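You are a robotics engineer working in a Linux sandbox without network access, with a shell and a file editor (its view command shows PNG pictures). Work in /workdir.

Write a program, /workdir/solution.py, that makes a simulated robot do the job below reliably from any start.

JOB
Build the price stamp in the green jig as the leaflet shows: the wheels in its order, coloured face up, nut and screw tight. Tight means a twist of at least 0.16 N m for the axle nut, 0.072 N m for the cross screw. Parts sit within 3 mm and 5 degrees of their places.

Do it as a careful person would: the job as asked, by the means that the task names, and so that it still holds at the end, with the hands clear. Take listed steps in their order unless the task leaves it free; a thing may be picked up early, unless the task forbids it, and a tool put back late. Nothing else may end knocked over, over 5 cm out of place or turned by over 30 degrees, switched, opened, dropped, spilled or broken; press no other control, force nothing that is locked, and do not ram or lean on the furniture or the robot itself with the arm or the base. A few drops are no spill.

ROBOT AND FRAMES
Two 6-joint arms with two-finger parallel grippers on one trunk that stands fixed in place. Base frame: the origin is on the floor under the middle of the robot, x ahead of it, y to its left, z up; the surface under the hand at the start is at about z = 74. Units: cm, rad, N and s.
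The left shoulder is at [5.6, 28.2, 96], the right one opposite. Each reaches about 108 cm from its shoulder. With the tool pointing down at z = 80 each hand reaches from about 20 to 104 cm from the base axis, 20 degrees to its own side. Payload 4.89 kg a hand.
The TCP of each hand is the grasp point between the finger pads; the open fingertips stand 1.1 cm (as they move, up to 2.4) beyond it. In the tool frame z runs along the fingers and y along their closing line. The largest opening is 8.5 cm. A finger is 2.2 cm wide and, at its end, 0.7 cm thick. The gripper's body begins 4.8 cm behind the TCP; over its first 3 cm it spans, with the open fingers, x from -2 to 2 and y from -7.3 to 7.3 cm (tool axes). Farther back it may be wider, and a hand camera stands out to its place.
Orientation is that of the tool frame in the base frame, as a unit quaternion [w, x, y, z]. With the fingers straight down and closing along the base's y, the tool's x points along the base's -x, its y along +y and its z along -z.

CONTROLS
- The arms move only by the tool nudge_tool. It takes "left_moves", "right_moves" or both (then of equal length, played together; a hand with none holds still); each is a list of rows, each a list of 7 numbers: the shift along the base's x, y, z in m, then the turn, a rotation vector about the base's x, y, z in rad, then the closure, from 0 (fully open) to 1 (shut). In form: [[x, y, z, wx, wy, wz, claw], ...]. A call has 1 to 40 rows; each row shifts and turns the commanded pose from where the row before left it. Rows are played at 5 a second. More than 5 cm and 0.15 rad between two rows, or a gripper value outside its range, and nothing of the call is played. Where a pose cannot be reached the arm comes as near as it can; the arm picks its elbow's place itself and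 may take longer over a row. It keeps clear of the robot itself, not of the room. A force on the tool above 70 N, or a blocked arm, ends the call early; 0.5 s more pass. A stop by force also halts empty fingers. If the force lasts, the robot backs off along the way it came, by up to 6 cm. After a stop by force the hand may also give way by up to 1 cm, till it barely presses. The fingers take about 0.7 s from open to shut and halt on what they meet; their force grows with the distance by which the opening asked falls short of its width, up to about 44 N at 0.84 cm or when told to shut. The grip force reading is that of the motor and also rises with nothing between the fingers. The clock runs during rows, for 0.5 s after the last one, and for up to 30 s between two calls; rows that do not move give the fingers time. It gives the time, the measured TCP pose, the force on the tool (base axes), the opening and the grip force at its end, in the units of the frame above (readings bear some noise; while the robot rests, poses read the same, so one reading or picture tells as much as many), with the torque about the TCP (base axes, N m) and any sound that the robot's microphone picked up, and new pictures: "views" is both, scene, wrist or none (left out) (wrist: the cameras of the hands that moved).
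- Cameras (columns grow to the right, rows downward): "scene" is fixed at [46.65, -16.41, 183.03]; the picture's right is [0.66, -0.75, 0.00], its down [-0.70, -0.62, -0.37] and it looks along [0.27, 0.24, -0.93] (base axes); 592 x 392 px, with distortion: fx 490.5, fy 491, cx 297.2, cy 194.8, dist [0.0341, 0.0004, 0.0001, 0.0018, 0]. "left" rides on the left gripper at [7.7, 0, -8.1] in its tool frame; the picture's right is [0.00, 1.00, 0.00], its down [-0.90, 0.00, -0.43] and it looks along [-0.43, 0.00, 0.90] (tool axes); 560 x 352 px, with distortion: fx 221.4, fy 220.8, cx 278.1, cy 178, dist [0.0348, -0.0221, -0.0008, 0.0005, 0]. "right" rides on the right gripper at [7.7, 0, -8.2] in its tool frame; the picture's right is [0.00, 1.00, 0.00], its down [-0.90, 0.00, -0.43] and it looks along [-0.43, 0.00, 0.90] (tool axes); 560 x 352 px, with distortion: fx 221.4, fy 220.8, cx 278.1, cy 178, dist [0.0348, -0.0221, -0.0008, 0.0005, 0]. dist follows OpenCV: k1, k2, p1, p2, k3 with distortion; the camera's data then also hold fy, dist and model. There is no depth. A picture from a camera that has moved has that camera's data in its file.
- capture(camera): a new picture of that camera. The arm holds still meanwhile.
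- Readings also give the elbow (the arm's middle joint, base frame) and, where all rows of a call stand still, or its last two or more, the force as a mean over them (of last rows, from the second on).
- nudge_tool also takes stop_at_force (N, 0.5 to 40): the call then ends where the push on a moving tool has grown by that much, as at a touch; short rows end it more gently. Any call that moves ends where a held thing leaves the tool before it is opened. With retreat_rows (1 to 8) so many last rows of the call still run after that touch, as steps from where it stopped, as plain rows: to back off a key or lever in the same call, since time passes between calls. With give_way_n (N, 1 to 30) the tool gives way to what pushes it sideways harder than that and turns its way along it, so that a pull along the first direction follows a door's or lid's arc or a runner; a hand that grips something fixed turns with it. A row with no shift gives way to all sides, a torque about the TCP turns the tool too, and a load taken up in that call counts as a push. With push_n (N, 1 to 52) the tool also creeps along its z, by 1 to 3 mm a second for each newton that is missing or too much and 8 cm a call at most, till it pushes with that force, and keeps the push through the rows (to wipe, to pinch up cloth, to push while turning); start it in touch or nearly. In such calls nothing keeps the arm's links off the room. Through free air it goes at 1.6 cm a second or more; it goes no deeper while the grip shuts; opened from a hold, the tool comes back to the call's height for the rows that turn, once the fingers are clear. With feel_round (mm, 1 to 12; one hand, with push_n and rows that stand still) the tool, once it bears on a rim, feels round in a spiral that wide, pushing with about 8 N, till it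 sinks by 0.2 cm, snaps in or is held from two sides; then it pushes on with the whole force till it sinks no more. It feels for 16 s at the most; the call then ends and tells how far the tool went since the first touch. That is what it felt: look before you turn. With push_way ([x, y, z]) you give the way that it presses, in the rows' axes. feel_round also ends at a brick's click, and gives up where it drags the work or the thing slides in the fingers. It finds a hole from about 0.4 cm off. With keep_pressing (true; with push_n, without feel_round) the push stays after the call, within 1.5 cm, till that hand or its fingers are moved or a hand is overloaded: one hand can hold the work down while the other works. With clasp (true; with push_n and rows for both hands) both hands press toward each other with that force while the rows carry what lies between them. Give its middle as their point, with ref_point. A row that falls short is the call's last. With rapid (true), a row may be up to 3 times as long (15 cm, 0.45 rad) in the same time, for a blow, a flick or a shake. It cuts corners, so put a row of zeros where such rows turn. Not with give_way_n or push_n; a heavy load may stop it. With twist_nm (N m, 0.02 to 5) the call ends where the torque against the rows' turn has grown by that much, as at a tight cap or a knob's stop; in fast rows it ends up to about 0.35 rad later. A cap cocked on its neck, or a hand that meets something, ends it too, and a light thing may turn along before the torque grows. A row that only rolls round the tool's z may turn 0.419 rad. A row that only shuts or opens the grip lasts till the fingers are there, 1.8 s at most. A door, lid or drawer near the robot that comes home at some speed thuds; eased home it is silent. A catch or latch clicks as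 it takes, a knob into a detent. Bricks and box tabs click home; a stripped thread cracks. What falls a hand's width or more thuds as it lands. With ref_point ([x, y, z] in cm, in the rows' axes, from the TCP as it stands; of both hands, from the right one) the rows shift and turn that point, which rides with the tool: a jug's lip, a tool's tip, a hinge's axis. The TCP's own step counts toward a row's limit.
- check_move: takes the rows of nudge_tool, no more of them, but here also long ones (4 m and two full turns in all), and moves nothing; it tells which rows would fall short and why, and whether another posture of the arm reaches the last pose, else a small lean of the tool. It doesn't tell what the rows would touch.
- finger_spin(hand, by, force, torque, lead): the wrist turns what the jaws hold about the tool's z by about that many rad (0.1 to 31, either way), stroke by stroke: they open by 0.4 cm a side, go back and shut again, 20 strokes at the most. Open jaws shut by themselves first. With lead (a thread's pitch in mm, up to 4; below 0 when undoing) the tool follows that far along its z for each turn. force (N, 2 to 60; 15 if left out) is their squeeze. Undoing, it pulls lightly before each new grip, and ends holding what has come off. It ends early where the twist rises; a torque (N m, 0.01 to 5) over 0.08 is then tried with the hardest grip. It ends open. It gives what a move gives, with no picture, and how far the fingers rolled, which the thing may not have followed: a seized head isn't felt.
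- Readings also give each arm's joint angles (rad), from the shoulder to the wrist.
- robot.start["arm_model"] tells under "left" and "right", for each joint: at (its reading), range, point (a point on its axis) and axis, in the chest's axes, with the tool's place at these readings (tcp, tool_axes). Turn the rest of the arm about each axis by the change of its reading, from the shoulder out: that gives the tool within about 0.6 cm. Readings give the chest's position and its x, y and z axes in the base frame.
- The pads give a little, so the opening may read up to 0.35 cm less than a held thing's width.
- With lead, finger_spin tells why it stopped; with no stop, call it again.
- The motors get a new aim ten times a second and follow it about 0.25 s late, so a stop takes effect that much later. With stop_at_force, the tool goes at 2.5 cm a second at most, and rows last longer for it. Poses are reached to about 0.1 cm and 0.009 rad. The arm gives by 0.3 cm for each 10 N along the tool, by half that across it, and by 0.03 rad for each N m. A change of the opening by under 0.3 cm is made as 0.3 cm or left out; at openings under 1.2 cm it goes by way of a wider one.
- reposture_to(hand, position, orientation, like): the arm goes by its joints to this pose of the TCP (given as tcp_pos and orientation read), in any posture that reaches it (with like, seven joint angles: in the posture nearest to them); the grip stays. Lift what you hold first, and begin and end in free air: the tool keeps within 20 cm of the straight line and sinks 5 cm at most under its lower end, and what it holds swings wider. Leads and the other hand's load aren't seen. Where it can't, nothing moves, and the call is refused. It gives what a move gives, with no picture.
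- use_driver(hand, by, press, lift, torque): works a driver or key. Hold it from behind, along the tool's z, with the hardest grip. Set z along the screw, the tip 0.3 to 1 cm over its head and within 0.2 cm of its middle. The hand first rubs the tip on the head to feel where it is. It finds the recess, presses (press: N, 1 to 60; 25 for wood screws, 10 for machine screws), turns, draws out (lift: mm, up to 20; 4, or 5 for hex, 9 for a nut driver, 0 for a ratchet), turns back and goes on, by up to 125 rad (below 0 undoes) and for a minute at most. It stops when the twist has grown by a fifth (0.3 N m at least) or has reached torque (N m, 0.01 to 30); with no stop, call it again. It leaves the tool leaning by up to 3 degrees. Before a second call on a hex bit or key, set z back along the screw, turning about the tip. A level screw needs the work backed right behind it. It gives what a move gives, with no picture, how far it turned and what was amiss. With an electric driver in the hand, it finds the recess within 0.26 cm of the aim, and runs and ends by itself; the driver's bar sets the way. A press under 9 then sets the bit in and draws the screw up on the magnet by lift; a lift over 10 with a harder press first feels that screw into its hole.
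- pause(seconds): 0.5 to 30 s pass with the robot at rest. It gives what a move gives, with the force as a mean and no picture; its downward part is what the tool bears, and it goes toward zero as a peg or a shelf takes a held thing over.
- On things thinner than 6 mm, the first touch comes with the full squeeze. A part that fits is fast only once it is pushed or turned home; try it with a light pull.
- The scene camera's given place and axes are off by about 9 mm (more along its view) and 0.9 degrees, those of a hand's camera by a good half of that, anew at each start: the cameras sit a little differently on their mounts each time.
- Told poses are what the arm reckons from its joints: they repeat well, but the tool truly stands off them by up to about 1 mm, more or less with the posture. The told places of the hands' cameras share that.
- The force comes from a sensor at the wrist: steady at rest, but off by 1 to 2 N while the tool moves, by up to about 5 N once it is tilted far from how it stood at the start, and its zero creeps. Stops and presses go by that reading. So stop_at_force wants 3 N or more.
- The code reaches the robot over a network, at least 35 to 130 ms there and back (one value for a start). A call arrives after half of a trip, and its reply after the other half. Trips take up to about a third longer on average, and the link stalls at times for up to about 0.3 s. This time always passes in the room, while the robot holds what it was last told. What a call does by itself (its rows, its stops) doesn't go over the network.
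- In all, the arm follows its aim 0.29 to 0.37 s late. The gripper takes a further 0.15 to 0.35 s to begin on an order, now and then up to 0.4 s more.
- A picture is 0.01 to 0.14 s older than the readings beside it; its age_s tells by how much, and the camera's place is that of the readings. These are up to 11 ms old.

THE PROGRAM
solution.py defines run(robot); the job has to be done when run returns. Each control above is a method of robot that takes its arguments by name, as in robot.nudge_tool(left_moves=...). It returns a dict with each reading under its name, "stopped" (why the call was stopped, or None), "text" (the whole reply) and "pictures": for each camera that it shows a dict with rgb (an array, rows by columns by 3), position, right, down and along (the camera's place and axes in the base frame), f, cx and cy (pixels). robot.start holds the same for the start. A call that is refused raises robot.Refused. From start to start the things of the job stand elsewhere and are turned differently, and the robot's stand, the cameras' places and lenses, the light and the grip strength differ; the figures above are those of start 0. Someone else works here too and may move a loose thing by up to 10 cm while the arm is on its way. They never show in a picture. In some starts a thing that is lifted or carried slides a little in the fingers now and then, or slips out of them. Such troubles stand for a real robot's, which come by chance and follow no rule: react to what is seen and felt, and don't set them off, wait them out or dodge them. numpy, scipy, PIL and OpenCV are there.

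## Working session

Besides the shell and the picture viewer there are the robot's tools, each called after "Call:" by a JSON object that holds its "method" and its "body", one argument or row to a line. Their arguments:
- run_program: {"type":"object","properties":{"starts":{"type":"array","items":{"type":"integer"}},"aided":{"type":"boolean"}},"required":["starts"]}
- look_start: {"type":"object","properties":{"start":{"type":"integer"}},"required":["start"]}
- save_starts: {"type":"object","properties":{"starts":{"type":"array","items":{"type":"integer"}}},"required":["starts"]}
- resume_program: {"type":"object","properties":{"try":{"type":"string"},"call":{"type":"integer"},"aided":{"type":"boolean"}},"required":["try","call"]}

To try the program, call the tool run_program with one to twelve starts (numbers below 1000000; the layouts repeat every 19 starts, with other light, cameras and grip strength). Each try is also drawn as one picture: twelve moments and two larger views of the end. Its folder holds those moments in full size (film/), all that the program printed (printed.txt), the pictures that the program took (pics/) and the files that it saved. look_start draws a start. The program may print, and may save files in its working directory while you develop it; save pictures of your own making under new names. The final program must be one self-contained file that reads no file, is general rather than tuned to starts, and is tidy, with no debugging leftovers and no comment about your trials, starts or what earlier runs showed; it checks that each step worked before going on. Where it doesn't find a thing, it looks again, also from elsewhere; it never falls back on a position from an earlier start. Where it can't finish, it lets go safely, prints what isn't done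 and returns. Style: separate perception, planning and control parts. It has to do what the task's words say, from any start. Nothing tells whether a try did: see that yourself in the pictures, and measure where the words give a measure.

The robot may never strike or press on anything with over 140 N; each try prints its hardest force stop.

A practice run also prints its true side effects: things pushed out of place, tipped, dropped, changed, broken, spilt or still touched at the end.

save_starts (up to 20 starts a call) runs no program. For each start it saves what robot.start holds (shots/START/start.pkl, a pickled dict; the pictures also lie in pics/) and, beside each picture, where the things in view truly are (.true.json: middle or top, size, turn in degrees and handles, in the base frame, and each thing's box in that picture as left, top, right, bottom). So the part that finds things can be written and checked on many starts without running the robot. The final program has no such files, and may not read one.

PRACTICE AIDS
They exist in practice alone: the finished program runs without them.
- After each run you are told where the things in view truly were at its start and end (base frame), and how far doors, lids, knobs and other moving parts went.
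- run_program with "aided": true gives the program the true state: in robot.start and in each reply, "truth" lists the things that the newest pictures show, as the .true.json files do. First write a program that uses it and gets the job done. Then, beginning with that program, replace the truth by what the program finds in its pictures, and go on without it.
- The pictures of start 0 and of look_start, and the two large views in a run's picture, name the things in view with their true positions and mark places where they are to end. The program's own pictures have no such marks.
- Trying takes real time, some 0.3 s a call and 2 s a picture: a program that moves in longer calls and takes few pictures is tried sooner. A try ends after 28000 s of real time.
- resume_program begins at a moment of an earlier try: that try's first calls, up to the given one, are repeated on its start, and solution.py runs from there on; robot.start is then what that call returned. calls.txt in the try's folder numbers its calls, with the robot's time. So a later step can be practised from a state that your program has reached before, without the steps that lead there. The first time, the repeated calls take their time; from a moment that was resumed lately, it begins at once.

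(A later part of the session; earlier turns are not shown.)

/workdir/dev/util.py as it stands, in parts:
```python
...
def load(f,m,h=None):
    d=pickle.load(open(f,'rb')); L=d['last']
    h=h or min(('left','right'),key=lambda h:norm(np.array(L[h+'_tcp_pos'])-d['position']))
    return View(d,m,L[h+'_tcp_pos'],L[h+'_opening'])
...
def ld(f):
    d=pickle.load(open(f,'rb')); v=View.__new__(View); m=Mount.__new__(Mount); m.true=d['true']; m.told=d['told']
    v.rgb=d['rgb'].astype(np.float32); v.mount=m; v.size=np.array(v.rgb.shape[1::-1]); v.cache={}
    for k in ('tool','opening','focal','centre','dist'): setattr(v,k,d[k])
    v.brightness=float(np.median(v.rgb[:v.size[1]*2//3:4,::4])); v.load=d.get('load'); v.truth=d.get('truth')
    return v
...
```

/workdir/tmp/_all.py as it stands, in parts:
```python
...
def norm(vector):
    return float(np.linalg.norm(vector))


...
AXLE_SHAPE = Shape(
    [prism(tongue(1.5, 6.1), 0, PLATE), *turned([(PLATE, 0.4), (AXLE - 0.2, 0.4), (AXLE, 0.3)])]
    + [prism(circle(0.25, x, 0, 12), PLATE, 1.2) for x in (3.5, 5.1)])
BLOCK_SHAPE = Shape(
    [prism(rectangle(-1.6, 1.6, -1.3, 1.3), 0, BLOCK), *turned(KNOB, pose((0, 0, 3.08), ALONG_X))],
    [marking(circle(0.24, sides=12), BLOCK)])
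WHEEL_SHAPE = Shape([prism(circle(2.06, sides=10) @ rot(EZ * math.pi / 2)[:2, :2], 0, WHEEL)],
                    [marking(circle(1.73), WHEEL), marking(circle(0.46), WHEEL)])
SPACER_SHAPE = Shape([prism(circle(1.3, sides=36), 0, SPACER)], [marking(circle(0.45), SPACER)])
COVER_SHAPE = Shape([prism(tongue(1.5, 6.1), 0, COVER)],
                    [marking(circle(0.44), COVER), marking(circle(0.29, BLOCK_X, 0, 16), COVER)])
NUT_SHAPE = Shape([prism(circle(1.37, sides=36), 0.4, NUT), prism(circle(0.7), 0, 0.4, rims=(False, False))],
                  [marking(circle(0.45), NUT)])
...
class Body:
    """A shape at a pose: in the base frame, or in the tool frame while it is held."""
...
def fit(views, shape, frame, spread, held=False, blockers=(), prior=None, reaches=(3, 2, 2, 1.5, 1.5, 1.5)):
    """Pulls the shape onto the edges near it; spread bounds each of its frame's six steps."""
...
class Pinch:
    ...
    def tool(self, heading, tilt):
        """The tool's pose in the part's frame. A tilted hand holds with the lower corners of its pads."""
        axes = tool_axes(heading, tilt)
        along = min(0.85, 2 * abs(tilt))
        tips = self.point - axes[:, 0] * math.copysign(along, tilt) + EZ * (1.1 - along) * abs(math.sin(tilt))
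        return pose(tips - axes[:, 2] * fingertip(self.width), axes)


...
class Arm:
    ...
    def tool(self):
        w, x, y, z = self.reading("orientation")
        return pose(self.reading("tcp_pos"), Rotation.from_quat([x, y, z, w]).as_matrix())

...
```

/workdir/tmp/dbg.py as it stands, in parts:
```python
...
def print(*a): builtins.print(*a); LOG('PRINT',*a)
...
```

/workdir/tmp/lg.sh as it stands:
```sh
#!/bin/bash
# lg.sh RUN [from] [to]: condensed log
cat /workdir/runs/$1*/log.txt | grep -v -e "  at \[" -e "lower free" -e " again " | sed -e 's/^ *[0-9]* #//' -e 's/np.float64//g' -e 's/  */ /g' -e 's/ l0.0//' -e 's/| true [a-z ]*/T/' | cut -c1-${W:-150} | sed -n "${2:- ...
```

Call:
{"method": "run_program", "body": {
  "starts": [46,47,48,49,50,51,43,41],
  "aided": true
}}

```text
start 46: the program ran to its end; ended at 1918 s after 789 calls; force stops 0; side effects: none; picture: runs/029_start46/film.png
truly, at the start (base frame, cm): axle plate middle [74.5, -14.7, 78.2], turned -169.0 degrees; handle block middle [56.2, -25.8, 77.5], turned 22.0 degrees; cover plate middle [46.1, -24.0, 75.5], turned -80.0 degrees; type wheel middle [55.8, 0.8, 74.4], turned -51.0 degrees; spacer middle [61.2, 33.2, 75.5], turned -90.0 degrees; type wheel middle [68.7, 38.0, 74.4], turned 41.0 degrees; spacer middle [61.2, 27.4, 75.5], turned -90.0 degrees; type wheel middle [45.6, 4.1, 74.4], turned -48.0 degrees; spacer middle [61.1, 21.6, 75.5], turned -90.0 degrees; type wheel middle [45.7, 21.7, 74.9], turned 29.0 degrees; spacer middle [61.1, 15.8, 75.5], turned -90.0 degrees; type wheel middle [73.7, -1.7, 74.4], turned 87.0 degrees; axle nut middle [52.3, -5.6, 74.7], turned -129.0 degrees; cross screw middle [60.5, -20.3, 74.8], turned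 -85.0 degrees; type wheel tray middle [53.6, 24.5, 74.8], turned -90.0 degrees; frame tray middle [53.7, -29.3, 75.1], turned -80.0 degrees
truly, at the end (base frame, cm): axle plate middle [64.8, 1.2, 79.2], turned -90.0 degrees; handle block middle [64.8, -4.0, 78.5], turned -92.0 degrees; cover plate middle [64.9, 1.2, 81.8], turned -87.0 degrees; type wheel middle [64.9, 3.5, 75.8], turned 166.0 degrees; type wheel middle [64.8, 3.5, 78.4], turned -98.0 degrees; type wheel middle [64.8, 3.5, 77.1], turned -88.0 degrees; type wheel middle [64.8, 3.5, 79.7], turned -29.0 degrees; type wheel middle [64.8, 3.5, 81.0], turned 56.0 degrees; axle nut middle [64.8, 3.5, 82.7], turned 174.0 degrees; cross screw middle [64.9, -0.8, 81.5], turned -120.0 degrees; stubby screwdriver middle [48.2, -35.3, 76.1], turned -81.0 degrees; frame tray middle [53.7, -29.3, 75.1], turned -80.0 degrees; type wheel tray middle [53.6, 24.5, 74.8], turned -90.0 degrees; letter s block middle [57.0, -57.9, 75.7], turned -94.0 degrees; letter t block middle [63.8, -57.9, 75.7], turned -86.0 degrees; letter y block middle [57.0, -63.3, 75.7], turned -90.0 degrees
cross screw: it slipped out of the fingers; trying again
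cross screw: it slipped out of the fingers; trying again
The stamp is built.

start 47: the program ran to its end; ended at 1657 s after 932 calls; force stops 0; side effects: none; picture: runs/029_start47/film.png
truly, at the start (base frame, cm): axle plate middle [83.9, -8.2, 78.2], turned 59.0 degrees; handle block middle [82.4, 4.0, 76.5], turned -121.0 degrees; cover plate middle [67.3, -21.0, 75.5], turned -90.0 degrees; type wheel middle [74.3, 20.4, 74.9], turned 97.0 degrees; spacer middle [81.4, 34.2, 75.5], turned -90.0 degrees; type wheel middle [52.4, 30.1, 74.4], turned -61.0 degrees; spacer middle [81.4, 28.4, 75.5], turned -90.0 degrees; type wheel middle [62.6, -9.5, 74.4], turned -109.0 degrees; spacer middle [81.4, 22.6, 75.5], turned -90.0 degrees; type wheel middle [58.0, 5.0, 74.4], turned -134.0 degrees; spacer middle [81.4, 16.8, 75.5], turned -90.0 degrees; type wheel middle [76.4, 45.8, 74.4], turned 40.0 degrees; axle nut middle [94.5, -41.4, 74.7], turned 101.0 degrees; cross screw middle [87.4, -15.3, 74.4], turned 75.0 degrees; stubby screwdriver middle [67.3, -32.5, 76.1], turned -90.0 degrees; frame tray middle [73.8, -27.5, 75.1], turned -90.0 degrees
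truly, at the end (base frame, cm): axle plate middle [74.8, 1.2, 79.2], turned -90.0 degrees; handle block middle [74.8, -4.0, 78.5], turned -90.0 degrees; cover plate middle [67.3, -21.0, 75.5], turned -90.0 degrees; type wheel middle [74.8, 3.5, 75.8], turned -72.0 degrees; spacer middle [81.4, 34.2, 75.5], turned -90.0 degrees; type wheel middle [74.8, 3.5, 77.1], turned -130.0 degrees; spacer middle [81.4, 28.4, 75.5], turned -90.0 degrees; type wheel middle [74.9, 3.5, 78.0], turned -97.0 degrees; spacer middle [81.4, 22.6, 75.5], turned -90.0 degrees; type wheel middle [58.0, 5.0, 74.4], turned -134.0 degrees; type wheel middle [76.4, 45.8, 74.4], turned 40.0 degrees; axle nut middle [94.5, -41.4, 74.7], turned 101.0 degrees; cross screw middle [87.4, -15.3, 74.4], turned 75.0 degrees; stubby screwdriver middle [67.3, -32.5, 76.1], turned -90.0 degrees; frame tray middle [73.8, -27.5, 75.1], turned -90.0 degrees; type wheel tray middle [73.8, 25.5, 74.8], turned -90.0 degrees
handle block: it has shifted in the fingers; trying again
blue wheel: the left arm was held up on its way; trying again
blue wheel: it is no longer where it was seen; trying again
Stopped: the blue wheel could not be fitted. Not done: blue wheel, spacer, blue wheel, spacer, yellow wheel, spacer, yellow wheel, cover plate, axle nut, cross screw, screwdriver, squaring the handle.

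start 48: the program ran to its end; ended at 1789 s after 731 calls; force stops 0; side effects: none; picture: runs/029_start48/film.png
truly, at the start (base frame, cm): axle plate middle [47.9, 4.4, 78.2], turned -94.0 degrees; handle block middle [44.6, -15.6, 76.9], turned -11.0 degrees; cover plate middle [52.3, -15.6, 75.5], turned -80.0 degrees; type wheel middle [55.1, 13.8, 74.4], turned -114.0 degrees; spacer middle [65.1, 43.6, 75.5], turned -111.0 degrees; type wheel middle [45.5, 30.5, 74.9], turned 114.0 degrees; spacer middle [63.1, 38.1, 75.5], turned -111.0 degrees; type wheel middle [52.4, 47.7, 74.9], turned 151.0 degrees; spacer middle [61.0, 32.7, 75.5], turned -111.0 degrees; type wheel middle [56.5, 2.5, 74.4], turned 137.0 degrees; spacer middle [59.0, 27.3, 75.5], turned -111.0 degrees; type wheel middle [54.8, 37.3, 74.9], turned 84.0 degrees; axle nut middle [81.9, -25.2, 74.7], turned 148.0 degrees; cross screw middle [57.0, -19.3, 74.8], turned -168.0 degrees; type wheel tray middle [54.9, 38.1, 74.8], turned -111.0 degrees; frame tray middle [59.9, -20.9, 75.1], turned -80.0 degrees
truly, at the end (base frame, cm): axle plate middle [64.8, 11.2, 79.2], turned -90.0 degrees; handle block middle [64.9, 6.1, 78.5], turned -90.0 degrees; cover plate middle [64.8, 11.2, 81.8], turned -90.0 degrees; type wheel middle [64.8, 13.5, 75.8], turned 119.0 degrees; type wheel middle [64.8, 13.5, 78.4], turned -58.0 degrees; type wheel middle [64.8, 13.5, 77.1], turned -36.0 degrees; type wheel middle [64.8, 13.5, 81.0], turned 63.0 degrees; type wheel middle [64.8, 13.5, 79.7], turned 38.0 degrees; axle nut middle [64.8, 13.5, 82.7], turned -143.0 degrees; cross screw middle [64.9, 9.2, 81.5], turned -119.0 degrees; stubby screwdriver middle [54.6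, -26.9, 76.1], turned -82.0 degrees; type wheel tray middle [54.9, 38.1, 74.8], turned -111.0 degrees; letter s block middle [57.0, -47.9, 75.7], turned -94.0 degrees; frame tray middle [59.9, -20.9, 75.1], turned -80.0 degrees; letter y block middle [57.0, -53.3, 75.7], turned -90.0 degrees; letter t block middle [63.8, -47.9, 75.7], turned -86.0 degrees
spacer: it has shifted in the fingers; trying again
The stamp is built.

start 49: the program ran to its end; ended at 2003 s after 855 calls; force stops 0; side effects: none; picture: runs/029_start49/film.png
truly, at the start (base frame, cm): axle plate middle [50.7, 3.7, 78.2], turned -177.0 degrees; handle block middle [76.9, 13.8, 76.8], turned 129.0 degrees; cover plate middle [53.2, -9.4, 75.5], turned -86.0 degrees; type wheel middle [61.8, 61.0, 74.4], turned 57.0 degrees; spacer middle [75.2, 49.7, 75.5], turned -89.0 degrees; type wheel middle [59.6, 20.5, 74.4], turned 173.0 degrees; spacer middle [75.3, 43.9, 75.5], turned -89.0 degrees; type wheel middle [67.5, 40.7, 74.9], turned 166.0 degrees; spacer middle [75.5, 38.1, 75.5], turned -89.0 degrees; type wheel middle [48.2, 15.8, 74.4], turned 123.0 degrees; spacer middle [75.6, 32.3, 75.5], turned -89.0 degrees; type wheel middle [96.1, 47.0, 74.4], turned -153.0 degrees; axle nut middle [65.4, 2.8, 74.7], turned 153.0 degrees; cross screw middle [69.9, -23.9, 74.8], turned -48.0 degrees; frame tray middle [60.1, -15.5, 75.1], turned -86.0 degrees; stubby screwdriver middle [53.9, -20.9, 76.1], turned -86.0 degrees
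truly, at the end (base frame, cm): axle plate middle [69.8, 16.2, 79.2], turned -90.0 degrees; handle block middle [69.8, 11.1, 78.5], turned -92.0 degrees; cover plate middle [69.8, 16.3, 81.8], turned -89.0 degrees; type wheel middle [69.8, 18.6, 75.8], turned -123.0 degrees; type wheel middle [69.8, 18.6, 77.1], turned 106.0 degrees; type wheel middle [69.8, 18.5, 78.4], turned 40.0 degrees; type wheel middle [69.8, 18.5, 79.7], turned 109.0 degrees; type wheel middle [69.8, 18.5, 81.0], turned 158.0 degrees; axle nut middle [69.8, 18.5, 82.7], turned -104.0 degrees; cross screw middle [69.9, 14.2, 81.5], turned -108.0 degrees; stubby screwdriver middle [53.7, -20.9, 76.1], turned -88.0 degrees; letter s block middle [62.0, -42.9, 75.7], turned -94.0 degrees; letter y block middle [62.0, -48.3, 75.7], turned -90.0 degrees; frame tray middle [60.1, -15.4, 75.1], turned -86.0 degrees; type wheel tray middle [67.8, 40.8, 74.8], turned -89.0 degrees; letter t block middle [68.8, -42.9, 75.7], turned -86.0 degrees
cross screw: it slipped out of the fingers; trying again
The stamp is built.

start 50: the program ran to its end; ended at 2099 s after 876 calls; force stops 0; side effects: none; picture: runs/029_start50/film.png
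truly, at the start (base frame, cm): axle plate middle [79.8, -11.0, 78.2], turned 10.0 degrees; handle block middle [70.6, -3.1, 76.5], turned 75.0 degrees; cover plate middle [69.3, -20.9, 75.5], turned -85.0 degrees; type wheel middle [106.3, 31.4, 74.4], turned -37.0 degrees; spacer middle [75.8, 37.7, 75.5], turned -91.0 degrees; type wheel middle [93.1, 45.2, 74.4], turned -168.0 degrees; spacer middle [75.7, 31.9, 75.5], turned -91.0 degrees; type wheel middle [68.9, 11.4, 74.4], turned -3.0 degrees; spacer middle [75.6, 26.1, 75.5], turned -91.0 degrees; type wheel middle [89.4, 33.9, 74.4], turned 69.0 degrees; spacer middle [75.5, 20.3, 75.5], turned -91.0 degrees; type wheel middle [87.9, 16.7, 74.4], turned 54.0 degrees; axle nut middle [93.8, -26.8, 74.7], turned -26.0 degrees; cross screw middle [79.8, -36.4, 74.9], turned -107.0 degrees; type wheel tray middle [68.0, 29.1, 74.8], turned -91.0 degrees; stubby screwdriver middle [70.3, -32.3, 76.1], turned -85.0 degrees
truly, at the end (base frame, cm): axle plate middle [79.8, 6.2, 79.2], turned -90.0 degrees; handle block middle [79.7, 1.0, 78.5], turned -93.0 degrees; cover plate middle [79.8, 6.2, 81.8], turned -89.0 degrees; type wheel middle [79.8, 8.5, 75.8], turned 161.0 degrees; type wheel middle [79.8, 8.5, 78.4], turned 59.0 degrees; type wheel middle [79.8, 8.5, 77.1], turned 1.0 degrees; type wheel middle [79.8, 8.5, 81.0], turned -8.0 degrees; type wheel middle [79.8, 8.5, 79.7], turned -39.0 degrees; axle nut middle [79.8, 8.5, 82.7], turned -161.0 degrees; cross screw middle [79.8, 4.2, 81.5], turned -114.0 degrees; type wheel tray middle [68.0, 29.1, 74.8], turned -91.0 degrees; stubby screwdriver middle [70.5, -32.5, 76.1], turned -87.0 degrees; frame tray middle [76.3, -26.8, 75.1], turned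 -85.0 degrees; letter s block middle [72.0, -52.9, 75.7], turned -94.0 degrees
blue wheel: it is no longer where it was seen; trying again
cross screw: it slipped out of the fingers; trying again
The stamp is built.

start 51: the program ran to its end; ended at 2023 s after 830 calls; force stops 0; side effects: none; picture: runs/029_start51/film.png
truly, at the start (base frame, cm): axle plate middle [52.0, -3.0, 78.2], turned -74.0 degrees; handle block middle [83.6, -33.5, 76.5], turned -152.0 degrees; cover plate middle [54.9, -20.6, 75.5], turned -75.0 degrees; type wheel middle [73.0, 12.8, 74.4], turned -12.0 degrees; spacer middle [73.4, 40.9, 75.5], turned -94.0 degrees; type wheel middle [55.5, 13.6, 74.4], turned 49.0 degrees; spacer middle [72.9, 35.1, 75.5], turned -94.0 degrees; type wheel middle [47.7, 43.1, 74.4], turned -52.0 degrees; spacer middle [72.5, 29.3, 75.5], turned -94.0 degrees; type wheel middle [72.3, -0.6, 74.4], turned -157.0 degrees; spacer middle [72.1, 23.6, 75.5], turned -94.0 degrees; type wheel middle [43.4, 10.3, 74.4], turned -134.0 degrees; axle nut middle [60.6, -22.8, 75.2], turned -1.0 degrees; cross screw middle [65.6, -12.6, 74.8], turned 66.0 degrees; frame tray middle [62.9, -25.1, 75.1], turned -75.0 degrees; stubby screwdriver middle [58.0, -31.7, 76.1], turned -75.0 degrees
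truly, at the end (base frame, cm): axle plate middle [64.8, 6.2, 79.2], turned -90.0 degrees; handle block middle [64.7, 1.0, 78.5], turned -93.0 degrees; cover plate middle [64.8, 6.2, 81.8], turned -89.0 degrees; type wheel middle [64.8, 8.5, 75.8], turned -93.0 degrees; type wheel middle [64.9, 8.4, 77.1], turned 51.0 degrees; type wheel middle [64.8, 8.5, 78.4], turned -132.0 degrees; type wheel middle [64.8, 8.5, 81.0], turned 140.0 degrees; type wheel middle [64.9, 8.5, 79.7], turned 156.0 degrees; axle nut middle [64.8, 8.5, 82.7], turned -40.0 degrees; cross screw middle [64.8, 4.2, 81.5], turned 172.0 degrees; stubby screwdriver middle [58.4, -31.7, 75.4], turned -78.0 degrees; frame tray middle [63.2, -25.4, 75.1], turned -75.0 degrees; type wheel tray middle [65.2, 32.8, 74.8], turned -94.0 degrees; letter s block middle [57.0, -52.9, 75.7], turned -94.0 degrees; letter y block middle [57.0, -58.3, 75.7], turned -90.0 degrees; letter t block middle [63.8, -52.9, 75.7], turned -86.0 degrees
spacer: it has shifted in the fingers; trying again
cross screw: the fingers did not shut on the part as planned; trying again
cross screw: the fingers did not shut on the part as planned; trying again
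screwdriver: it slipped out of the fingers; trying again
The stamp is built.

start 43: the program ran to its end; ended at 2081 s after 823 calls; force stops 0; side effects: none; picture: runs/029_start43/film.png
truly, at the start (base frame, cm): axle plate middle [78.4, -5.3, 78.2], turned -30.0 degrees; handle block middle [60.1, -1.1, 76.5], turned -71.0 degrees; cover plate middle [56.6, -18.8, 75.5], turned -90.0 degrees; type wheel middle [70.2, 26.5, 74.9], turned -92.0 degrees; spacer middle [77.4, 34.9, 75.5], turned -92.0 degrees; type wheel middle [71.4, 49.6, 74.4], turned -158.0 degrees; spacer middle [77.1, 29.1, 75.5], turned -92.0 degrees; type wheel middle [45.9, 17.1, 74.4], turned 89.0 degrees; spacer middle [76.9, 23.4, 75.5], turned -92.0 degrees; type wheel middle [66.0, 34.0, 74.9], turned 87.0 degrees; spacer middle [76.7, 17.6, 75.5], turned -92.0 degrees; type wheel middle [81.8, 45.8, 74.4], turned -119.0 degrees; axle nut middle [69.1, -36.9, 75.2], turned -88.0 degrees; cross screw middle [77.9, -30.0, 74.4], turned -50.0 degrees; stubby screwdriver middle [56.5, -30.3, 76.1], turned -90.0 degrees; type wheel tray middle [69.4, 26.5, 74.8], turned -92.0 degrees
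truly, at the end (base frame, cm): axle plate middle [69.8, 6.2, 79.2], turned -90.0 degrees; handle block middle [69.7, 1.1, 78.5], turned -92.0 degrees; cover plate middle [69.9, 6.2, 81.8], turned -88.0 degrees; type wheel middle [69.8, 8.5, 75.8], turned 148.0 degrees; type wheel middle [69.9, 8.5, 78.4], turned 61.0 degrees; type wheel middle [69.8, 8.5, 77.1], turned -2.0 degrees; type wheel middle [69.9, 8.5, 79.7], turned 57.0 degrees; type wheel middle [69.8, 8.5, 81.0], turned 96.0 degrees; axle nut middle [69.8, 8.5, 82.7], turned 119.0 degrees; cross screw middle [69.9, 4.2, 81.5], turned -102.0 degrees; stubby screwdriver middle [56.7, -30.4, 76.1], turned -92.0 degrees; frame tray middle [63.1, -25.3, 75.1], turned -90.0 degrees; letter s block middle [62.0, -52.9, 75.7], turned -94.0 degrees; type wheel tray middle [69.4, 26.5, 74.8], turned -92.0 degrees; letter y block middle [62.0, -58.3, 75.7], turned -90.0 degrees; letter t block middle [68.8, -52.9, 75.7], turned -86.0 degrees
The stamp is built.

start 41: the program ran to its end; ended at 1965 s after 794 calls; force stops 0; side effects: none; picture: runs/029_start41/film.png
truly, at the start (base frame, cm): axle plate middle [54.9, -10.2, 78.2], turned -164.0 degrees; handle block middle [73.6, -28.7, 77.0], turned -119.0 degrees; cover plate middle [63.5, -16.6, 75.5], turned -92.0 degrees; type wheel middle [86.1, 39.3, 74.4], turned -48.0 degrees; spacer middle [73.6, 44.0, 75.5], turned -89.0 degrees; type wheel middle [74.7, 20.1, 74.4], turned -73.0 degrees; spacer middle [73.7, 38.2, 75.5], turned -89.0 degrees; type wheel middle [51.7, -1.1, 74.4], turned 88.0 degrees; spacer middle [73.8, 32.4, 75.5], turned -89.0 degrees; type wheel middle [59.8, 1.5, 74.4], turned -148.0 degrees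; spacer middle [73.9, 26.6, 75.5], turned -89.0 degrees; type wheel middle [52.4, 9.5, 74.4], turned -82.0 degrees; axle nut middle [65.9, -41.8, 74.7], turned -29.0 degrees; cross screw middle [67.1, -27.8, 74.8], turned -111.0 degrees; type wheel tray middle [66.2, 35.2, 74.8], turned -89.0 degrees; stubby screwdriver middle [63.1, -28.1, 76.1], turned -92.0 degrees
truly, at the end (base frame, cm): axle plate middle [69.8, 6.2, 79.2], turned -90.0 degrees; handle block middle [69.9, 1.1, 78.5], turned -89.0 degrees; cover plate middle [69.8, 6.2, 81.8], turned -91.0 degrees; type wheel middle [69.8, 8.5, 75.8], turned 136.0 degrees; type wheel middle [69.8, 8.5, 78.4], turned -87.0 degrees; type wheel middle [69.8, 8.5, 77.1], turned 54.0 degrees; type wheel middle [69.8, 8.5, 79.7], turned -150.0 degrees; type wheel middle [69.8, 8.5, 81.0], turned -116.0 degrees; axle nut middle [69.8, 8.5, 82.7], turned -14.0 degrees; cross screw middle [69.8, 4.2, 81.5], turned 140.0 degrees; stubby screwdriver middle [63.3, -28.1, 76.1], turned -93.0 degrees; type wheel tray middle [66.2, 35.2, 74.8], turned -89.0 degrees; letter s block middle [62.0, -52.9, 75.7], turned -94.0 degrees; frame tray middle [69.7, -23.4, 75.1], turned -92.0 degrees; letter y block middle [62.0, -58.3, 75.7], turned -90.0 degrees; letter t block middle [68.8, -52.9, 75.7], turned -86.0 degrees
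cover plate: it slipped out of the fingers; trying again
cross screw: it slipped out of the fingers; trying again
The stamp is built.
```

```bash
cd /workdir; W=150 tmp/lg.sh 029_start47 | sed -n '/STEP handle/,$p' | grep -v "  *stamp" | head -90
```

```text
110 STEP handle block 
114 seen handle block [84.37 7.46 74.43] y-121.1 l17.6 s0.92 [112, 114] T[82.4, 4.0, 76.5] y-121.0 l18
114 grasp right [83.43 5.92 80.13] h59 t18 w 2.6 direct leeway 2.10 1635 0.2s
125 shut right 2.6 gf 28.2
129 held 129 [ 0.25 -0.04 1.03] [ 1.16 -0.66 -0.24] s0.91
129 PRINT handle block: it has shifted in the fingers; trying again
129 lay at [55.04 -5.99 81.25] h60 t17 0.6s
132 lower touch [55.02 -6. 81.25] over last 0.00 op 2.6
140 seen handle block [55.89 -4.44 74.43] y-120.1 l17.5 s0.93 [138, 140] T[53.9, -7.9, 76.5] y-120.0 l18
140 grasp right [54.96 -5.97 80.13] h60 t17 w 2.6 direct leeway 3.18 173 0.2s
151 shut right 2.6 gf 27.7
155 held 155 [ 0.04 0.02 -0.01] [0.36 0.8 0.07] s0.79
155 goal [74.77 -0.76 81.37] h90 t1 seat [74.71 -0.71 75.35] y-89.8
160 lower touch [74.83 -0.78 81.84] over last 0.47 op 2.6
166 lower touch [74.86 -0.81 81.43] over last 0.06 op 2.6
174 check [74.83 -0.65 75.34] y-90.0 l0.3 off [-0.07 0.14 -0.01] s0.88 [172, 174] T[74.9, -3.9, 78.5] y-90.0 l0
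174 STEP red wheel 
174 leads red wheel 12 [([74.0, 20.0], 0.83), ([67.0, -32.0], 0.19), ([68.0, -30.0], 0.0), ([69.0, -35.0], 0.0)] 5s
179 seen red wheel [74.3 20.49 74.5 ] y-11.8 s0.93 [177, 179] T[74.3, 20.4, 74.9] y97.0 l0
179 grasp left [74.3 20.49 76.9 ] h78 t0 w 3.95 direct leeway 1.01 116 0.4s
190 shut left 4.12 gf 27.5
193 held 193 [0.1 0.06 0. ] [-0.19 0.11 -0.06] s0.83
193 goal [74.66 3.53 77.76] h-90 t0 seat [74.72 3.65 75.35] y180.0
198 lower touch [74.71 3.54 85.92] over last 8.16 op 4.12
204 lower touch [74.81 3.6 84.01] over last 6.25 op 4.12
218 check [74.88 3.66 75.24] y-179.5 l0.9 off [-0.19 -0.08 -0.11] s0.96 [216, 218] T[74.8, 3.6, 75.8] y-71.0 l0
218 STEP spacer 
218 leads spacer 12 [([81.0, 17.0], 0.88), ([81.0, 28.0], 0.87), ([81.0, 34.0], 0.84), ([81.0, 23.0], 0.84)] 7s
222 seen spacer [81.39 16.89 75.3 ] y13.1 s0.85 [220, 222] T[81.4, 16.8, 75.5] y-90.0 l0
222 grasp left [81.39 16.89 77.72] h-2 t0 w 2.55 direct leeway 0.94 507 0.4s
233 shut left 2.6 gf 27.3
236 held 236 [-0.04 0.06 0. ] [0.07 0.55 0.02] s0.76
236 goal [74.77 3.73 78.24] h-91 t1 seat [74.84 3.66 76.25] y-75.9
241 lower touch [74.83 3.75 83.57] over last 4.97 op 2.6
247 lower touch [74.89 3.77 83.57] over last 4.97 op 2.6
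251 lower touch [74.78 3.72 83.58] over last 4.98 op 2.6
257 lower touch [74.87 3.78 83.58] over last 4.98 op 2.6
263 lower touch [74.77 3.7 83.58] over last 4.98 op 2.6
269 lower touch [74.87 3.79 83.57] over last 4.97 op 2.6
282 check [74.86 3.66 76.16] y-75.9 l1.6 off [-0.03 0.19 -0.1 ] s0.97 [280, 282] T[74.8, 3.6, 76.5] y-178.0 l0
282 STEP blue wheel 
282 leads blue wheel 12 [([52.0, 30.0], 0.94), ([63.0, -9.0], 0.82)] 4s
286 seen blue wheel [52.38 30.17 74. ] y11.5 s0.91 [284, 286] T[52.4, 30.1, 74.4] y-61.0 l0
286 grasp left [52.38 30.17 76.4 ] h-19 t0 w 3.95 direct leeway 1.23 1 0.4s
297 shut left 4.01 gf 27.6
300 held 300 [0.02 0.06 0. ] [-0.01 0.12 -0.29] s0.82
300 goal [74.69 3.72 79.03] h-91 t0 seat [74.75 3.69 76.65] y-60.0
305 lower touch [74.65 3.78 85.88] over last 6.85 op 4.01
311 lower touch [74.79 3.75 84. ] over last 4.97 op 4.01
325 check [74.94 3.65 76.51] y-60.9 l1.4 off [ 0.07 0.25 -0.15] s0.91 [323, 325] T[74.8, 3.6, 77.1] y-132.0 l0
325 grasp left [74.88 3.65 78.9 ] h-1 t1 w 3.95 direct leeway -0.30 2709 9.9s
329 PRINT blue wheel: the left arm was held up on its way; trying again
329 leads blue wheel 12 [([63.0, -9.0], 0.82)] 4s
334 seen blue wheel [62.5 -9.41 74. ] y-1.6 s0.87 [332, 334] T[62.6, -9.5, 74.4] y-109.0 l0
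334 grasp right [62.5 -9.41 76.4 ] h13 t0 w 3.95 direct leeway 0.52 166 0.9s
343 PRINT blue wheel: it is no longer where it was seen; trying again
349 seen blue wheel [61.48 -8.92 74.5 ] y26.3 s0.00 [347, 349] T[61.7, -0.8, 74.4] y-118.0 l0
349 leads blue wheel 1 [([62.0, -1.0], 0.91)] 0s
353 seen blue wheel [61.57 -0.73 74. ] y25.3 s0.87 [351, 353] T[61.7, -0.8, 74.4] y-118.0 l0
353 grasp right [61.57 -0.73 76.4 ] h-5 t0 w 3.95 direct leeway 1.36 830 0.4s
364 shut right 4.01 gf 27.1
367 held 367 [0.01 0.04 0.01] [ 0.03 0.09 -0.25] s0.84
367 goal [74.75 3.61 79.09] h-90 t0 seat [74.8 3.59 76.65] y-60.2
369 lower touch [74.72 3.59 84.05] over last 4.96 op 4.01
375 lower touch [74.81 3.58 84.05] over last 4.96 op 4.01
381 lower touch [74.68 3.61 84.04] over last 4.95 op 4.01
384 lower touch [74.68 3.62 80.05] over last 0.96 op 4.01
390 lower touch [74.72 3.61 80.05] over last 0.96 op 4.01
396 lower touch [74.63 3.64 80.05] over last 0.96 op 4.01
402 lower touch [74.77 3.7 80.03] over last 0.94 op 4.01
408 lower touch [74.71 3.57 80.05] over last 0.96 op 4.01
414 lower touch [74.72 3.67 80.04] over last 0.95 op 4.01
419 lower touch [74.69 3.61 80.05] over last 0.96 op 4.01
427 check [74.69 3.51 77.44] y-61.4 l0.9 off [ 0.07 -0.03 0.79] s0.82 [425, 427] T[74.7, 3.5, 78.0] y156.0 l0
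427 grasp right [74.67 3.53 79.84] h-61 t1 w 3.95 direct leeway 0.02 2678 9.8s
438 shut right 3.95 gf 27.1
441 held 441 [-0.12 0.05 -0. ] [ 0.25 -0.46 -0.53] s0.87
441 goal [74.71 3.61 79.14] h-91 t1 seat [74.78 3.54 76.65] y-90.3
446 lower touch [74.74 3.6 83.92] over last 4.78 op 3.95
449 lower touch [74.83 3.62 83.95] over last 4.81 op 3.95
455 lower touch [74.73 3.63 83.92] over last 4.78 op 3.95
461 lower touch [74.76 3.67 83.94] over last 4.80 op 3.95
464 lower touch [74.72 3.54 79.93] over last 0.79 op 3.95
470 lower touch [74.77 3.52 79.95] over last 0.81 op 3.95
475 lower touch [74.66 3.53 79.94] over last 0.80 op 3.95
481 lower touch [74.78 3.59 79.96] over last 0.82 op 3.95
485 lower touch [74.7 3.5 79.93] over last 0.79 op 3.91
489 lower touch [74.69 3.61 79.95] over last 0.81 op 3.91
493 lower touch [74.79 3.49 79.94] over last 0.80 op 3.91
501 check [74.82 3.51 77.42] y-88.2 l0.5 off [0.07 0.13 0.77] s0.82 [499, 501] T[74.8, 3.4, 78.0] y127.0 l0
```

```bash
cd /workdir; for s in 46 49 50 51 41; do W=135 tmp/lg.sh 029_start$s | sed -n '/STEP cross/,/STEP screwdr/p' | grep -v -e "  *stamp" -e survey -e leads -e spin -e "lay at" | awk '/over last 0.[45]/{n++; next} {print}' ; echo; done
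```

```text
556 STEP cross screw 
588 seen cross screw [ 60.44 -20.36 74.5 ] y46.0 s0.73 [585, 588] T[60.5, -20.3, 74.8] y-85.0 l80
588 grasp right [ 59.75 -21.08 76.91] h-134 t0 w 0.4 direct leeway 1.05 673 0.1s
598 lower touch [ 59.79 -21.04 76.9 ] over last -0.01 op 1.49
599 shut right 0.41 gf 19.9
600 STOP nudge_tool stopped in row 4 (right hand): the held thing left the tool; the commanded pose is now the measured one
600 PRINT cross screw: it slipped out of the fingers; trying again
613 seen cross screw [ 60.52 -20.19 74.5 ] y49.0 s0.79 [610, 613] T[60.6, -20.2, 74.8] y-76.0 l80
613 grasp right [ 59.87 -20.94 76.91] h-131 t0 w 0.4 direct leeway 0.92 673 0.0s
620 lower touch [ 59.87 -20.94 76.93] over last 0.02 op 1.51
621 shut right 0.41 gf 19.7
622 STOP nudge_tool stopped in row 4 (right hand): the held thing left the tool; the commanded pose is now the measured one
622 PRINT cross screw: it slipped out of the fingers; trying again
635 seen cross screw [ 60.62 -19.89 74.5 ] y60.0 s0.73 [632, 635] T[60.7, -19.9, 74.8] y-70.0 l80
635 grasp right [ 60.12 -20.75 76.91] h-120 t0 w 0.4 direct leeway 0.61 669 0.0s
642 lower touch [ 60.17 -20.76 76.9 ] over last -0.01 op 1.49
643 shut right 0.41 gf 20.0
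646 held 646 [0.1 0.01 0. ] [-0. 0. -0.] s0.63
655 shut left 0.89 gf 23.8
663 held 663 [-0. 0.07 -0. ] [-0. -0. 0.] s0.71
663 goal [64.84 -0.81 84.96] h1 t0 seat [64.81 -0.74 81.13] y91.0
678 STEP screwdriver 

591 STEP cross screw 
624 seen cross screw [ 69.9 -23.94 74.5 ] y75.0 s0.80 [621, 624] T[69.9, -23.9, 74.8] y-48.0 l80
624 grasp right [ 69.64 -24.91 76.91] h-105 t0 w 0.4 direct leeway -0.35 861 0.6s
640 seen cross screw [ 69.86 -23.94 74.5 ] y75.0 s0.78 [637, 640] T[69.9, -23.9, 74.8] y-48.0 l80
640 grasp right [ 70. -23.98 77.13] h-15 t18 w 1.81 STAGE leeway -0.00 870 0.4s
650 lower touch [ 70.01 -23.95 77.08] over last -0.05 op 2.87
651 shut right 1.8 gf 31.8
655 lower touch [55.01 12.56 76.65] over last 0.00 op 1.8
664 seen cross screw [54.85 12.47 74. ] y119.0 s0.68 [661, 664] T[54.9, 12.4, 74.3] y-6.0 l80
664 grasp right [55.34 11.59 76.41] h-61 t0 w 0.4 direct leeway 5.22 2 0.0s
675 lower touch [55.3 11.58 76.42] over last 0.01 op 1.48
676 shut right 0.41 gf 27.9
677 STOP nudge_tool stopped in row 4 (right hand): the held thing left the tool; the commanded pose is now the measured one
677 PRINT cross screw: it slipped out of the fingers; trying again
689 seen cross screw [54.74 12.52 74. ] y121.0 s0.66 [686, 689] T[54.8, 12.5, 74.3] y-4.0 l80
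689 grasp right [55.25 11.66 76.41] h-59 t0 w 0.4 direct leeway 5.20 2 0.0s
700 lower touch [55.29 11.65 76.43] over last 0.02 op 1.48
701 shut right 0.41 gf 27.9
704 held 704 [ 0.06 0.01 -0. ] [0. 0. 0.] s0.73
713 shut left 0.88 gf 31.9
721 held 721 [ 0.14 -0.08 0. ] [ 0. 0. -0.] s0.63
721 goal [70.02 14.31 84.83] h2 t0 seat [69.86 14.22 81.13] y91.2
723 lower touch [70.02 14.33 85.72] over last 0.89 op 0.88
727 lower touch [70.16 14.33 85.72] over last 0.89 op 0.88
757 lower touch [69.84 14.26 84.79] over last -0.04 op 0.88
767 STEP screwdriver 

657 STEP cross screw 
688 seen cross screw [ 79.79 -36.42 74.5 ] y71.0 s0.72 [685, 688] T[79.9, -36.4, 74.8] y-54.0 l80
688 grasp right [ 79.47 -37.37 76.91] h-109 t0 w 0.4 direct leeway 0.12 724 0.1s
698 lower touch [ 79.48 -37.35 76.92] over last 0.01 op 1.44
699 shut right 0.42 gf 33.6
700 STOP nudge_tool stopped in row 4 (right hand): the held thing left the tool; the commanded pose is now the measured one
700 PRINT cross screw: it slipped out of the fingers; trying again
713 seen cross screw [ 79.58 -36.31 74.5 ] y79.0 s0.74 [710, 713] T[79.7, -36.3, 74.8] y-160.0 l80
713 grasp right [ 79.39 -37.3 76.91] h-101 t0 w 0.4 direct leeway 0.31 660 0.0s
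723 lower touch [ 79.43 -37.29 76.93] over last 0.02 op 1.52
724 shut right 0.42 gf 33.1
727 held 727 [ 0.22 0.03 -0. ] [-0. 0. -0.] s0.65
736 shut left 0.87 gf 38.4
744 held 744 [ 0.06 0.01 -0. ] [ 0. -0. -0.] s0.62
744 goal [79.99 4.29 84.93] h1 t1 seat [79.94 4.27 81.14] y91.2
776 lower touch [79.92 4.32 84.97] over last 0.04 op 0.87
785 STEP screwdriver 

559 STEP cross screw 
591 seen cross screw [ 65.52 -12.65 74.5 ] y-168.0 s0.47 [588, 591] T[65.6, -12.6, 74.8] y66.0 l80
591 grasp right [ 65.49 -12.51 77.13] h102 t18 w 1.81 STAGE leeway 0.46 589 0.8s
601 lower touch [ 65.49 -12.53 77.09] over last -0.04 op 2.88
602 shut right 0.44 gf 22.4
603 PRINT cross screw: the fingers did not shut on the part as planned; trying again
611 seen cross screw [ 66.12 -12.61 74.5 ] y-173.0 s0.53 [608, 611] T[66.2, -12.6, 74.8] y87.0 l80
611 grasp right [ 66.08 -12.28 77.15] h97 t27 w 1.81 STAGE leeway 0.32 530 0.8s
618 lower touch [ 66.1 -12.26 77.09] over last -0.06 op 2.88
619 shut right 0.39 gf 22.3
620 PRINT cross screw: the fingers did not shut on the part as planned; trying again
628 seen cross screw [ 67.04 -13.13 74.5 ] y-63.0 s0.43 [625, 628] T[67.1, -13.8, 74.8] y-63.0 l80
634 seen cross screw [ 67.01 -13.92 74.5 ] y-151.0 s0.68 [631, 634] T[67.1, -13.8, 74.8] y-63.0 l80
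634 grasp right [ 67.89 -13.43 76.91] h29 t0 w 0.4 direct leeway 0.42 467 0.0s
644 lower touch [ 67.93 -13.46 76.92] over last 0.01 op 1.52
645 shut right 0.39 gf 21.5
648 held 648 [-0.04 0.04 0. ] [0. 0. 0.] s0.70
654 shut left 0.87 gf 25.8
662 held 662 [ 0.2 -0.04 0. ] [ 0. -0. -0.] s0.42
662 goal [64.93 4.32 84.86] h2 t0 seat [64.79 4.28 81.13] y92.1
689 lower touch [64.86 4.3 84.84] over last -0.02 op 0.87
699 STEP screwdriver 

599 STEP cross screw 
631 seen cross screw [ 66.96 -27.77 74.5 ] y15.0 s0.78 [628, 631] T[67.1, -27.8, 74.8] y-111.0 l80
631 grasp right [ 67.63 -27.6 76.92] h15 t0 w 0.87 STAGE leeway 1.19 416 0.1s
641 lower touch [ 67.69 -27.55 76.93] over last 0.01 op 1.8
642 shut right 0.88 gf 39.6
644 STOP nudge_tool stopped in row 15 (right hand): the held thing left the tool; the commanded pose is now the measured one
644 TEXT heard: thud
644 PRINT cross screw: it slipped out of the fingers; trying again
657 seen cross screw [56.48 -9.41 74. ] y-158.0 s0.77 [654, 657] T[56.5, -9.4, 74.3] y-68.0 l80
657 grasp right [55.84 -9.67 76.42] h22 t0 w 0.87 STAGE leeway 0.98 273 0.1s
664 lower touch [55.88 -9.64 76.42] over last 0.00 op 1.8
665 shut right 0.88 gf 40.0
669 lower touch [54.06 2.61 76.41] over last -0.03 op 0.88
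679 seen cross screw [54.81 2.62 74. ] y-176.0 s0.77 [676, 679] T[54.8, 2.7, 74.3] y-91.0 l80
679 grasp right [55.81 2.69 76.41] h4 t0 w 0.4 direct leeway 6.50 0 0.0s
689 lower touch [55.85 2.65 76.44] over last 0.03 op 1.47
690 shut right 0.4 gf 36.0
693 held 693 [0.08 0.02 0. ] [-0. 0. -0.] s0.75
702 shut left 0.88 gf 39.0
710 held 710 [0.11 0.11 0. ] [0. 0. 0.] s0.71
710 goal [69.88 4.29 84.77] h1 t0 seat [69.72 4.39 81.14] y91.7
715 lower touch [69.93 4.3 84.76] over last -0.01 op 0.88
725 STEP screwdriver 
```

```bash
cd /workdir; W=175 tmp/lg.sh 029_start51 | sed -n '/STEP screwdr/,$p' | grep -v -e "  *stamp" ; ls runs/029_start51/w07* runs/029_start51/w08* | sed 's/.*w0//;s/.pkl//' | tr '\n' ' '; for s in 48 51; do W=150 tmp/lg.sh 029_start$s | grep -B2 -A2 "has shifted"; done;  W=150 tmp/lg.sh 029_start41 | grep -B4 -A12 "cover plate: it"
```

```text
699 STEP screwdriver 
699 leads screwdriver 12 [([58.0, -32.0], 0.84), ([65.0, 10.0], 0.34), ([58.0, -30.0], 0.0), ([66.0, -2.0], 0.0)] 13s
706 seen screwdriver [ 58.07 -31.76 74.5 ] y103.3 l0.6 s0.86 [704, 706] T[58.1, -31.8, 76.1] y-75.0 l0
706 grasp right [ 58.14 -32.08 77.3 ] h-77 t1 w 2.95 direct leeway 0.62 371 0.0s
717 shut right 2.92 gf 25.4
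720 held 720 [0.03 0.01 0. ] [ 0.44 0.29 -1.56] s0.71
729 shut left 3.13 gf 26.2
733 STOP nudge_tool stopped in row 6 (left hand): the held thing left the tool; the commanded pose is now the measured one
733 TEXT heard: thud
733 PRINT screwdriver: it slipped out of the fingers; trying again
741 leads screwdriver 2 [([49.0, -0.0], 0.7), ([63.0, 9.0], 0.24), ([66.0, 1.0], 0.0), ([66.0, 9.0], 0.0)] 4s
745 seen screwdriver [48.56 -0.02 74. ] y62.7 s0.84 [743, 745] T[48.6, 0.0, 74.9] y-117.0 l166
745 grasp right [48.4 -0.33 76.8 ] h-117 t0 w 2.95 direct leeway 5.74 0 0.0s
757 shut right 2.92 gf 25.5
760 held 760 [0. 0.02 0. ] [ 0.46 -0.19 0.07] s0.74
769 shut left 3.13 gf 26.0
776 held 776 [-0.21 -0.04 -0.01] [ 0.53 -1.08 -2.03] s0.78
776 goal [64.77 4.16 91.46] h1 t1 seat [64.81 4.19 82.91] y93.6
781 STOP use_driver the twist has grown
781 driver [64.87, 4.1, 90.61] [-1.0, 0.9, 0.5] [-0.11, -0.12, 0.02] op 3.13 turned: 0.035 / stopped: the twist has grown
784 held 784 [-0.01 0.01 0. ] [ 0.01 -0.11 -2.53] s0.72
793 shut right 2.83 gf 25.8
798 held 798 [ 0.14 -0.07 0.05] [ 4.96 -1.29 -0.67] s0.86
802 lower touch [ 58.13 -32.3 77.39] over last 0.05 op 2.83
810 check [64.85 4.19 75.26] y-94.2 off [ 0.03 0.05 -0.09] s0.85 [808, 810] T[64.6, 1.0, 78.5] y-94.0 l0
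810 cover [64.87 8.51 81.49] y-89.5 l0.6 s0.89 T[64.9, 6.2, 81.8] y-90.0 l0
821 shut left 2.81 gf 25.3
829 check [64.78 4.21 75.3 ] y-92.8 l0.3 off [ 0.01 -0.02 -0.06] s0.84 [827, 829] T[64.7, 1.0, 78.5] y-93.0 l0
829 cover [64.77 8.52 81.48] y-88.2 l1.6 s0.59 T[64.8, 6.2, 81.8] y-89.0 l0
704 706 715 720 739 741 743 745 755 760 776 784 798 808 810 827 829 259 shut left 2.57 gf 40.0
262 held 262 [-0.54 0.02 0.62] [-0.94 -6.08 -0.05] s0.82
262 PRINT spacer: it has shifted in the fingers; trying again
262 lay at [47.79 7.69 76.71] h-90 t6 0.5s
265 lower touch [47.72 7.67 76.48] over last -0.23 op 2.57
239 shut left 2.55 gf 26.0
242 held 242 [-0.37 0.03 0.18] [-0.18 -3.19 0.01] s0.81
242 PRINT spacer: it has shifted in the fingers; trying again
242 lay at [47.67 2.79 76.2 ] h-75 t3 0.4s
245 lower touch [47.67 2.81 76.49] over last 0.29 op 2.48
511 seen cover plate [ 63.56 -14.32 75.3 ] y-92.1 s0.83 [509, 511] T[63.5, -16.6, 75.5] y-92.0 l0
511 grasp right [ 63.48 -16.62 77.68] h88 t0 w 3.0 direct leeway 0.48 760 0.1s
522 shut right 2.99 gf 39.6
523 STOP nudge_tool stopped in row 5 (right hand): the held thing left the tool; the commanded pose is now the measured one
523 PRINT cover plate: it slipped out of the fingers; trying again
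530 leads cover plate 2 [([63.0, -17.0], 0.8), ([61.0, -14.0], 0.57), ([63.0, -17.0], 0.55), ([66.0, -39.0], 0.46)] 4s
534 seen cover plate [ 63.31 -14.37 75.3 ] y-88.3 s0.82 [532, 534] T[63.4, -16.6, 75.5] y-88.0 l0
534 grasp right [ 63.38 -16.67 77.68] h92 t0 w 3.0 direct leeway 0.48 759 0.1s
545 shut right 2.99 gf 39.7
548 held 548 [-0.01 0.02 0.21] [ 0.81 -1.31 0.11] s0.90
548 stamp [-0.01 0.03 0. ] s0.99
548 stamp [ 0.03 -0.05 0.01] s0.90
548 goal [69.87 6.29 84.03] h90 t1 seat [69.82 8.52 81.58] y-90.0
553 lower touch [69.84 6.26 84.06] over last 0.03 op 2.99
561 check [69.8 8.52 81.48] y-90.1 l1.8 off [-0.03 -0.03 -0.1 ] s0.91 [559, 561] T[69.8, 6.3, 81.8] y-90.0 l2
561 STEP axle nut 
561 leads axle nut 12 [([66.0, -42.0], 0.96)] 5s
```

```bash
cd /workdir; cat > tmp/t42.py <<'EOF'
exec(open('/workdir/dev/util.py').read())
import re
SH={'axle plate':AXLE_SHAPE,'handle block':BLOCK_SHAPE,'wheel':WHEEL_SHAPE,'spacer':SPACER_SHAPE,'cover plate':COVER_SHAPE,'axle nut':NUT_SHAPE}
res=[]
for f in sorted(glob.glob('/workdir/runs/02[89]*/log.txt')):
    step=None
    for l in open(f):
        m=re.search(r'STEP (.*?) *(aside)?$',l)
        if m: step=m.group(1); step='wheel' if 'wheel' in step else step
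        m=re.search(r'held (\d+) ',l)
        if m and step in SH:
            v=ld(os.path.dirname(f)+'/w%04d.pkl'%int(m.group(1))); load=Body(SH[step],v.load)
            st=fit([v], load.shape, load.frame, (0.2, 0.2, 0.01, 0.01, 0.01, 0.03), held=True)
            exp=Body(load.shape,v.tool@load.frame).middle; t=min(v.truth,key=lambda t:norm(np.array(t['centre'])-exp))
            d=np.array(t['centre'])-exp
            res.append((step,st.support))
            if st.support<0.72 or norm(d)>0.22: print(f.split('/')[-2],m.group(1),step,'steady %.2f'%st.support,'logged',l.split()[-1],'true off',d.round(2),t['tilt'])
for k in SH: print(k,np.percentile([s for n,s in res if n==k],[0,10,50,90]).round(2))
EOF
export OMP_NUM_THREADS=1 OPENBLAS_NUM_THREADS=1; python3 tmp/t42.py; grep -h "  stamp" runs/029*/log.txt | awk '{print $NF}' | sort | head -8 | tr '\n' ' '
```

```text
028_start39 96 axle plate steady 0.71 logged s0.72 true off [ 0.    0.01 -0.04] 1
028_start39 123 axle plate steady 0.67 logged s0.67 true off [ 0.03 -0.03  0.08] 0
028_start39 156 handle block steady 0.69 logged s0.69 true off [ 0.   -0.    0.08] 0
028_start39 181 wheel steady 0.43 logged s0.47 true off [-0.05 -0.02 -0.03] 0
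028_start39 305 wheel steady 0.67 logged s0.66 true off [ 0.02 -0.08  0.01] 0
028_start39 411 wheel steady 0.70 logged s0.69 true off [-0.02 -0.04 -0.01] 0
028_start39 489 wheel steady 0.68 logged s0.69 true off [-0.05 -0.08 -0.05] 1
028_start39 515 spacer steady 0.70 logged s0.73 true off [ 0.02  0.03 -0.04] 1
028_start39 581 wheel steady 0.71 logged s0.72 true off [-0.04 -0.03  0.03] 0
028_start41 125 handle block steady 0.90 logged s0.90 true off [ 0.    0.06 -0.24] 3
028_start41 156 wheel steady 0.66 logged s0.67 true off [-0.02 -0.03 -0.01] 0
028_start42 241 wheel steady 0.39 logged s0.77 true off [-0.03  0.16  0.59] 8
028_start42 377 wheel steady 0.71 logged s0.85 true off [-0.03 -0.01  0.01] 0
028_start42 497 wheel steady 0.71 logged s0.85 true off [-0.04 -0.02 -0.07] 0
028_start44 175 wheel steady 0.69 logged s0.69 true off [ 0.04 -0.02 -0.03] 0
028_start45 220 wheel steady 0.67 logged s0.68 true off [ 0.03 -0.06  0.01] 0
028_start45 288 wheel steady 0.72 logged s0.86 true off [ 0.03 -0.08 -0.04] 0
029_start41 324 wheel steady 0.69 logged s0.69 true off [-0.05 -0.01  0.01] 0
029_start41 548 cover plate steady 0.51 logged s0.90 true off [-0.    0.04 -0.27] 1
029_start46 464 wheel steady 0.71 logged s0.71 true off [ 0.05 -0.04 -0.02] 0
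029_start47 129 handle block steady 0.49 logged s0.91 true off [ 0.1 -0.3 -1.1] 1
029_start48 168 wheel steady 0.71 logged s0.71 true off [ 0.03 -0.04  0.06] 0
029_start48 262 spacer steady 0.68 logged s0.82 true off [-0.01  0.01  0.06] 0
029_start48 315 wheel steady 0.67 logged s0.66 true off [ 0.05  0.05 -0.01] 0
029_start48 448 wheel steady 0.65 logged s0.66 true off [0.07 0.02 0.04] 0
029_start49 174 wheel steady 0.68 logged s0.80 true off [-0.04 -0.02 -0.03] 0
029_start50 330 spacer steady 0.72 logged s0.70 true off [ 0.01 -0.08 -0.02] 1
029_start51 156 wheel steady 0.71 logged s0.70 true off [ 0.04 -0.08 -0.02] 0
029_start51 211 wheel steady 0.70 logged s0.71 true off [ 0.07 -0.01 -0.03] 0
029_start51 242 spacer steady 0.46 logged s0.81 true off [ 0.01 -0.05  0.29] 1
029_start51 264 spacer steady 0.60 logged s0.59 true off [ 0.02 -0.01 -0.  ] 0
029_start51 311 wheel steady 0.70 logged s0.70 true off [ 0.03 -0.06 -0.05] 0
029_start51 417 wheel steady 0.62 logged s0.83 true off [ 0.02 -0.11 -0.02] 0
axle plate [0.67 0.72 0.77 0.83]
handle block [0.49 0.72 0.83 0.9 ]
wheel [0.39 0.68 0.76 0.83]
spacer [0.46 0.72 0.78 0.84]
cover plate [0.51 0.74 0.9  0.93]
axle nut [0.82 0.83 0.89 0.94]
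s0.60 s0.67 s0.68 s0.68 s0.71 s0.72 s0.72 s0.74 
```

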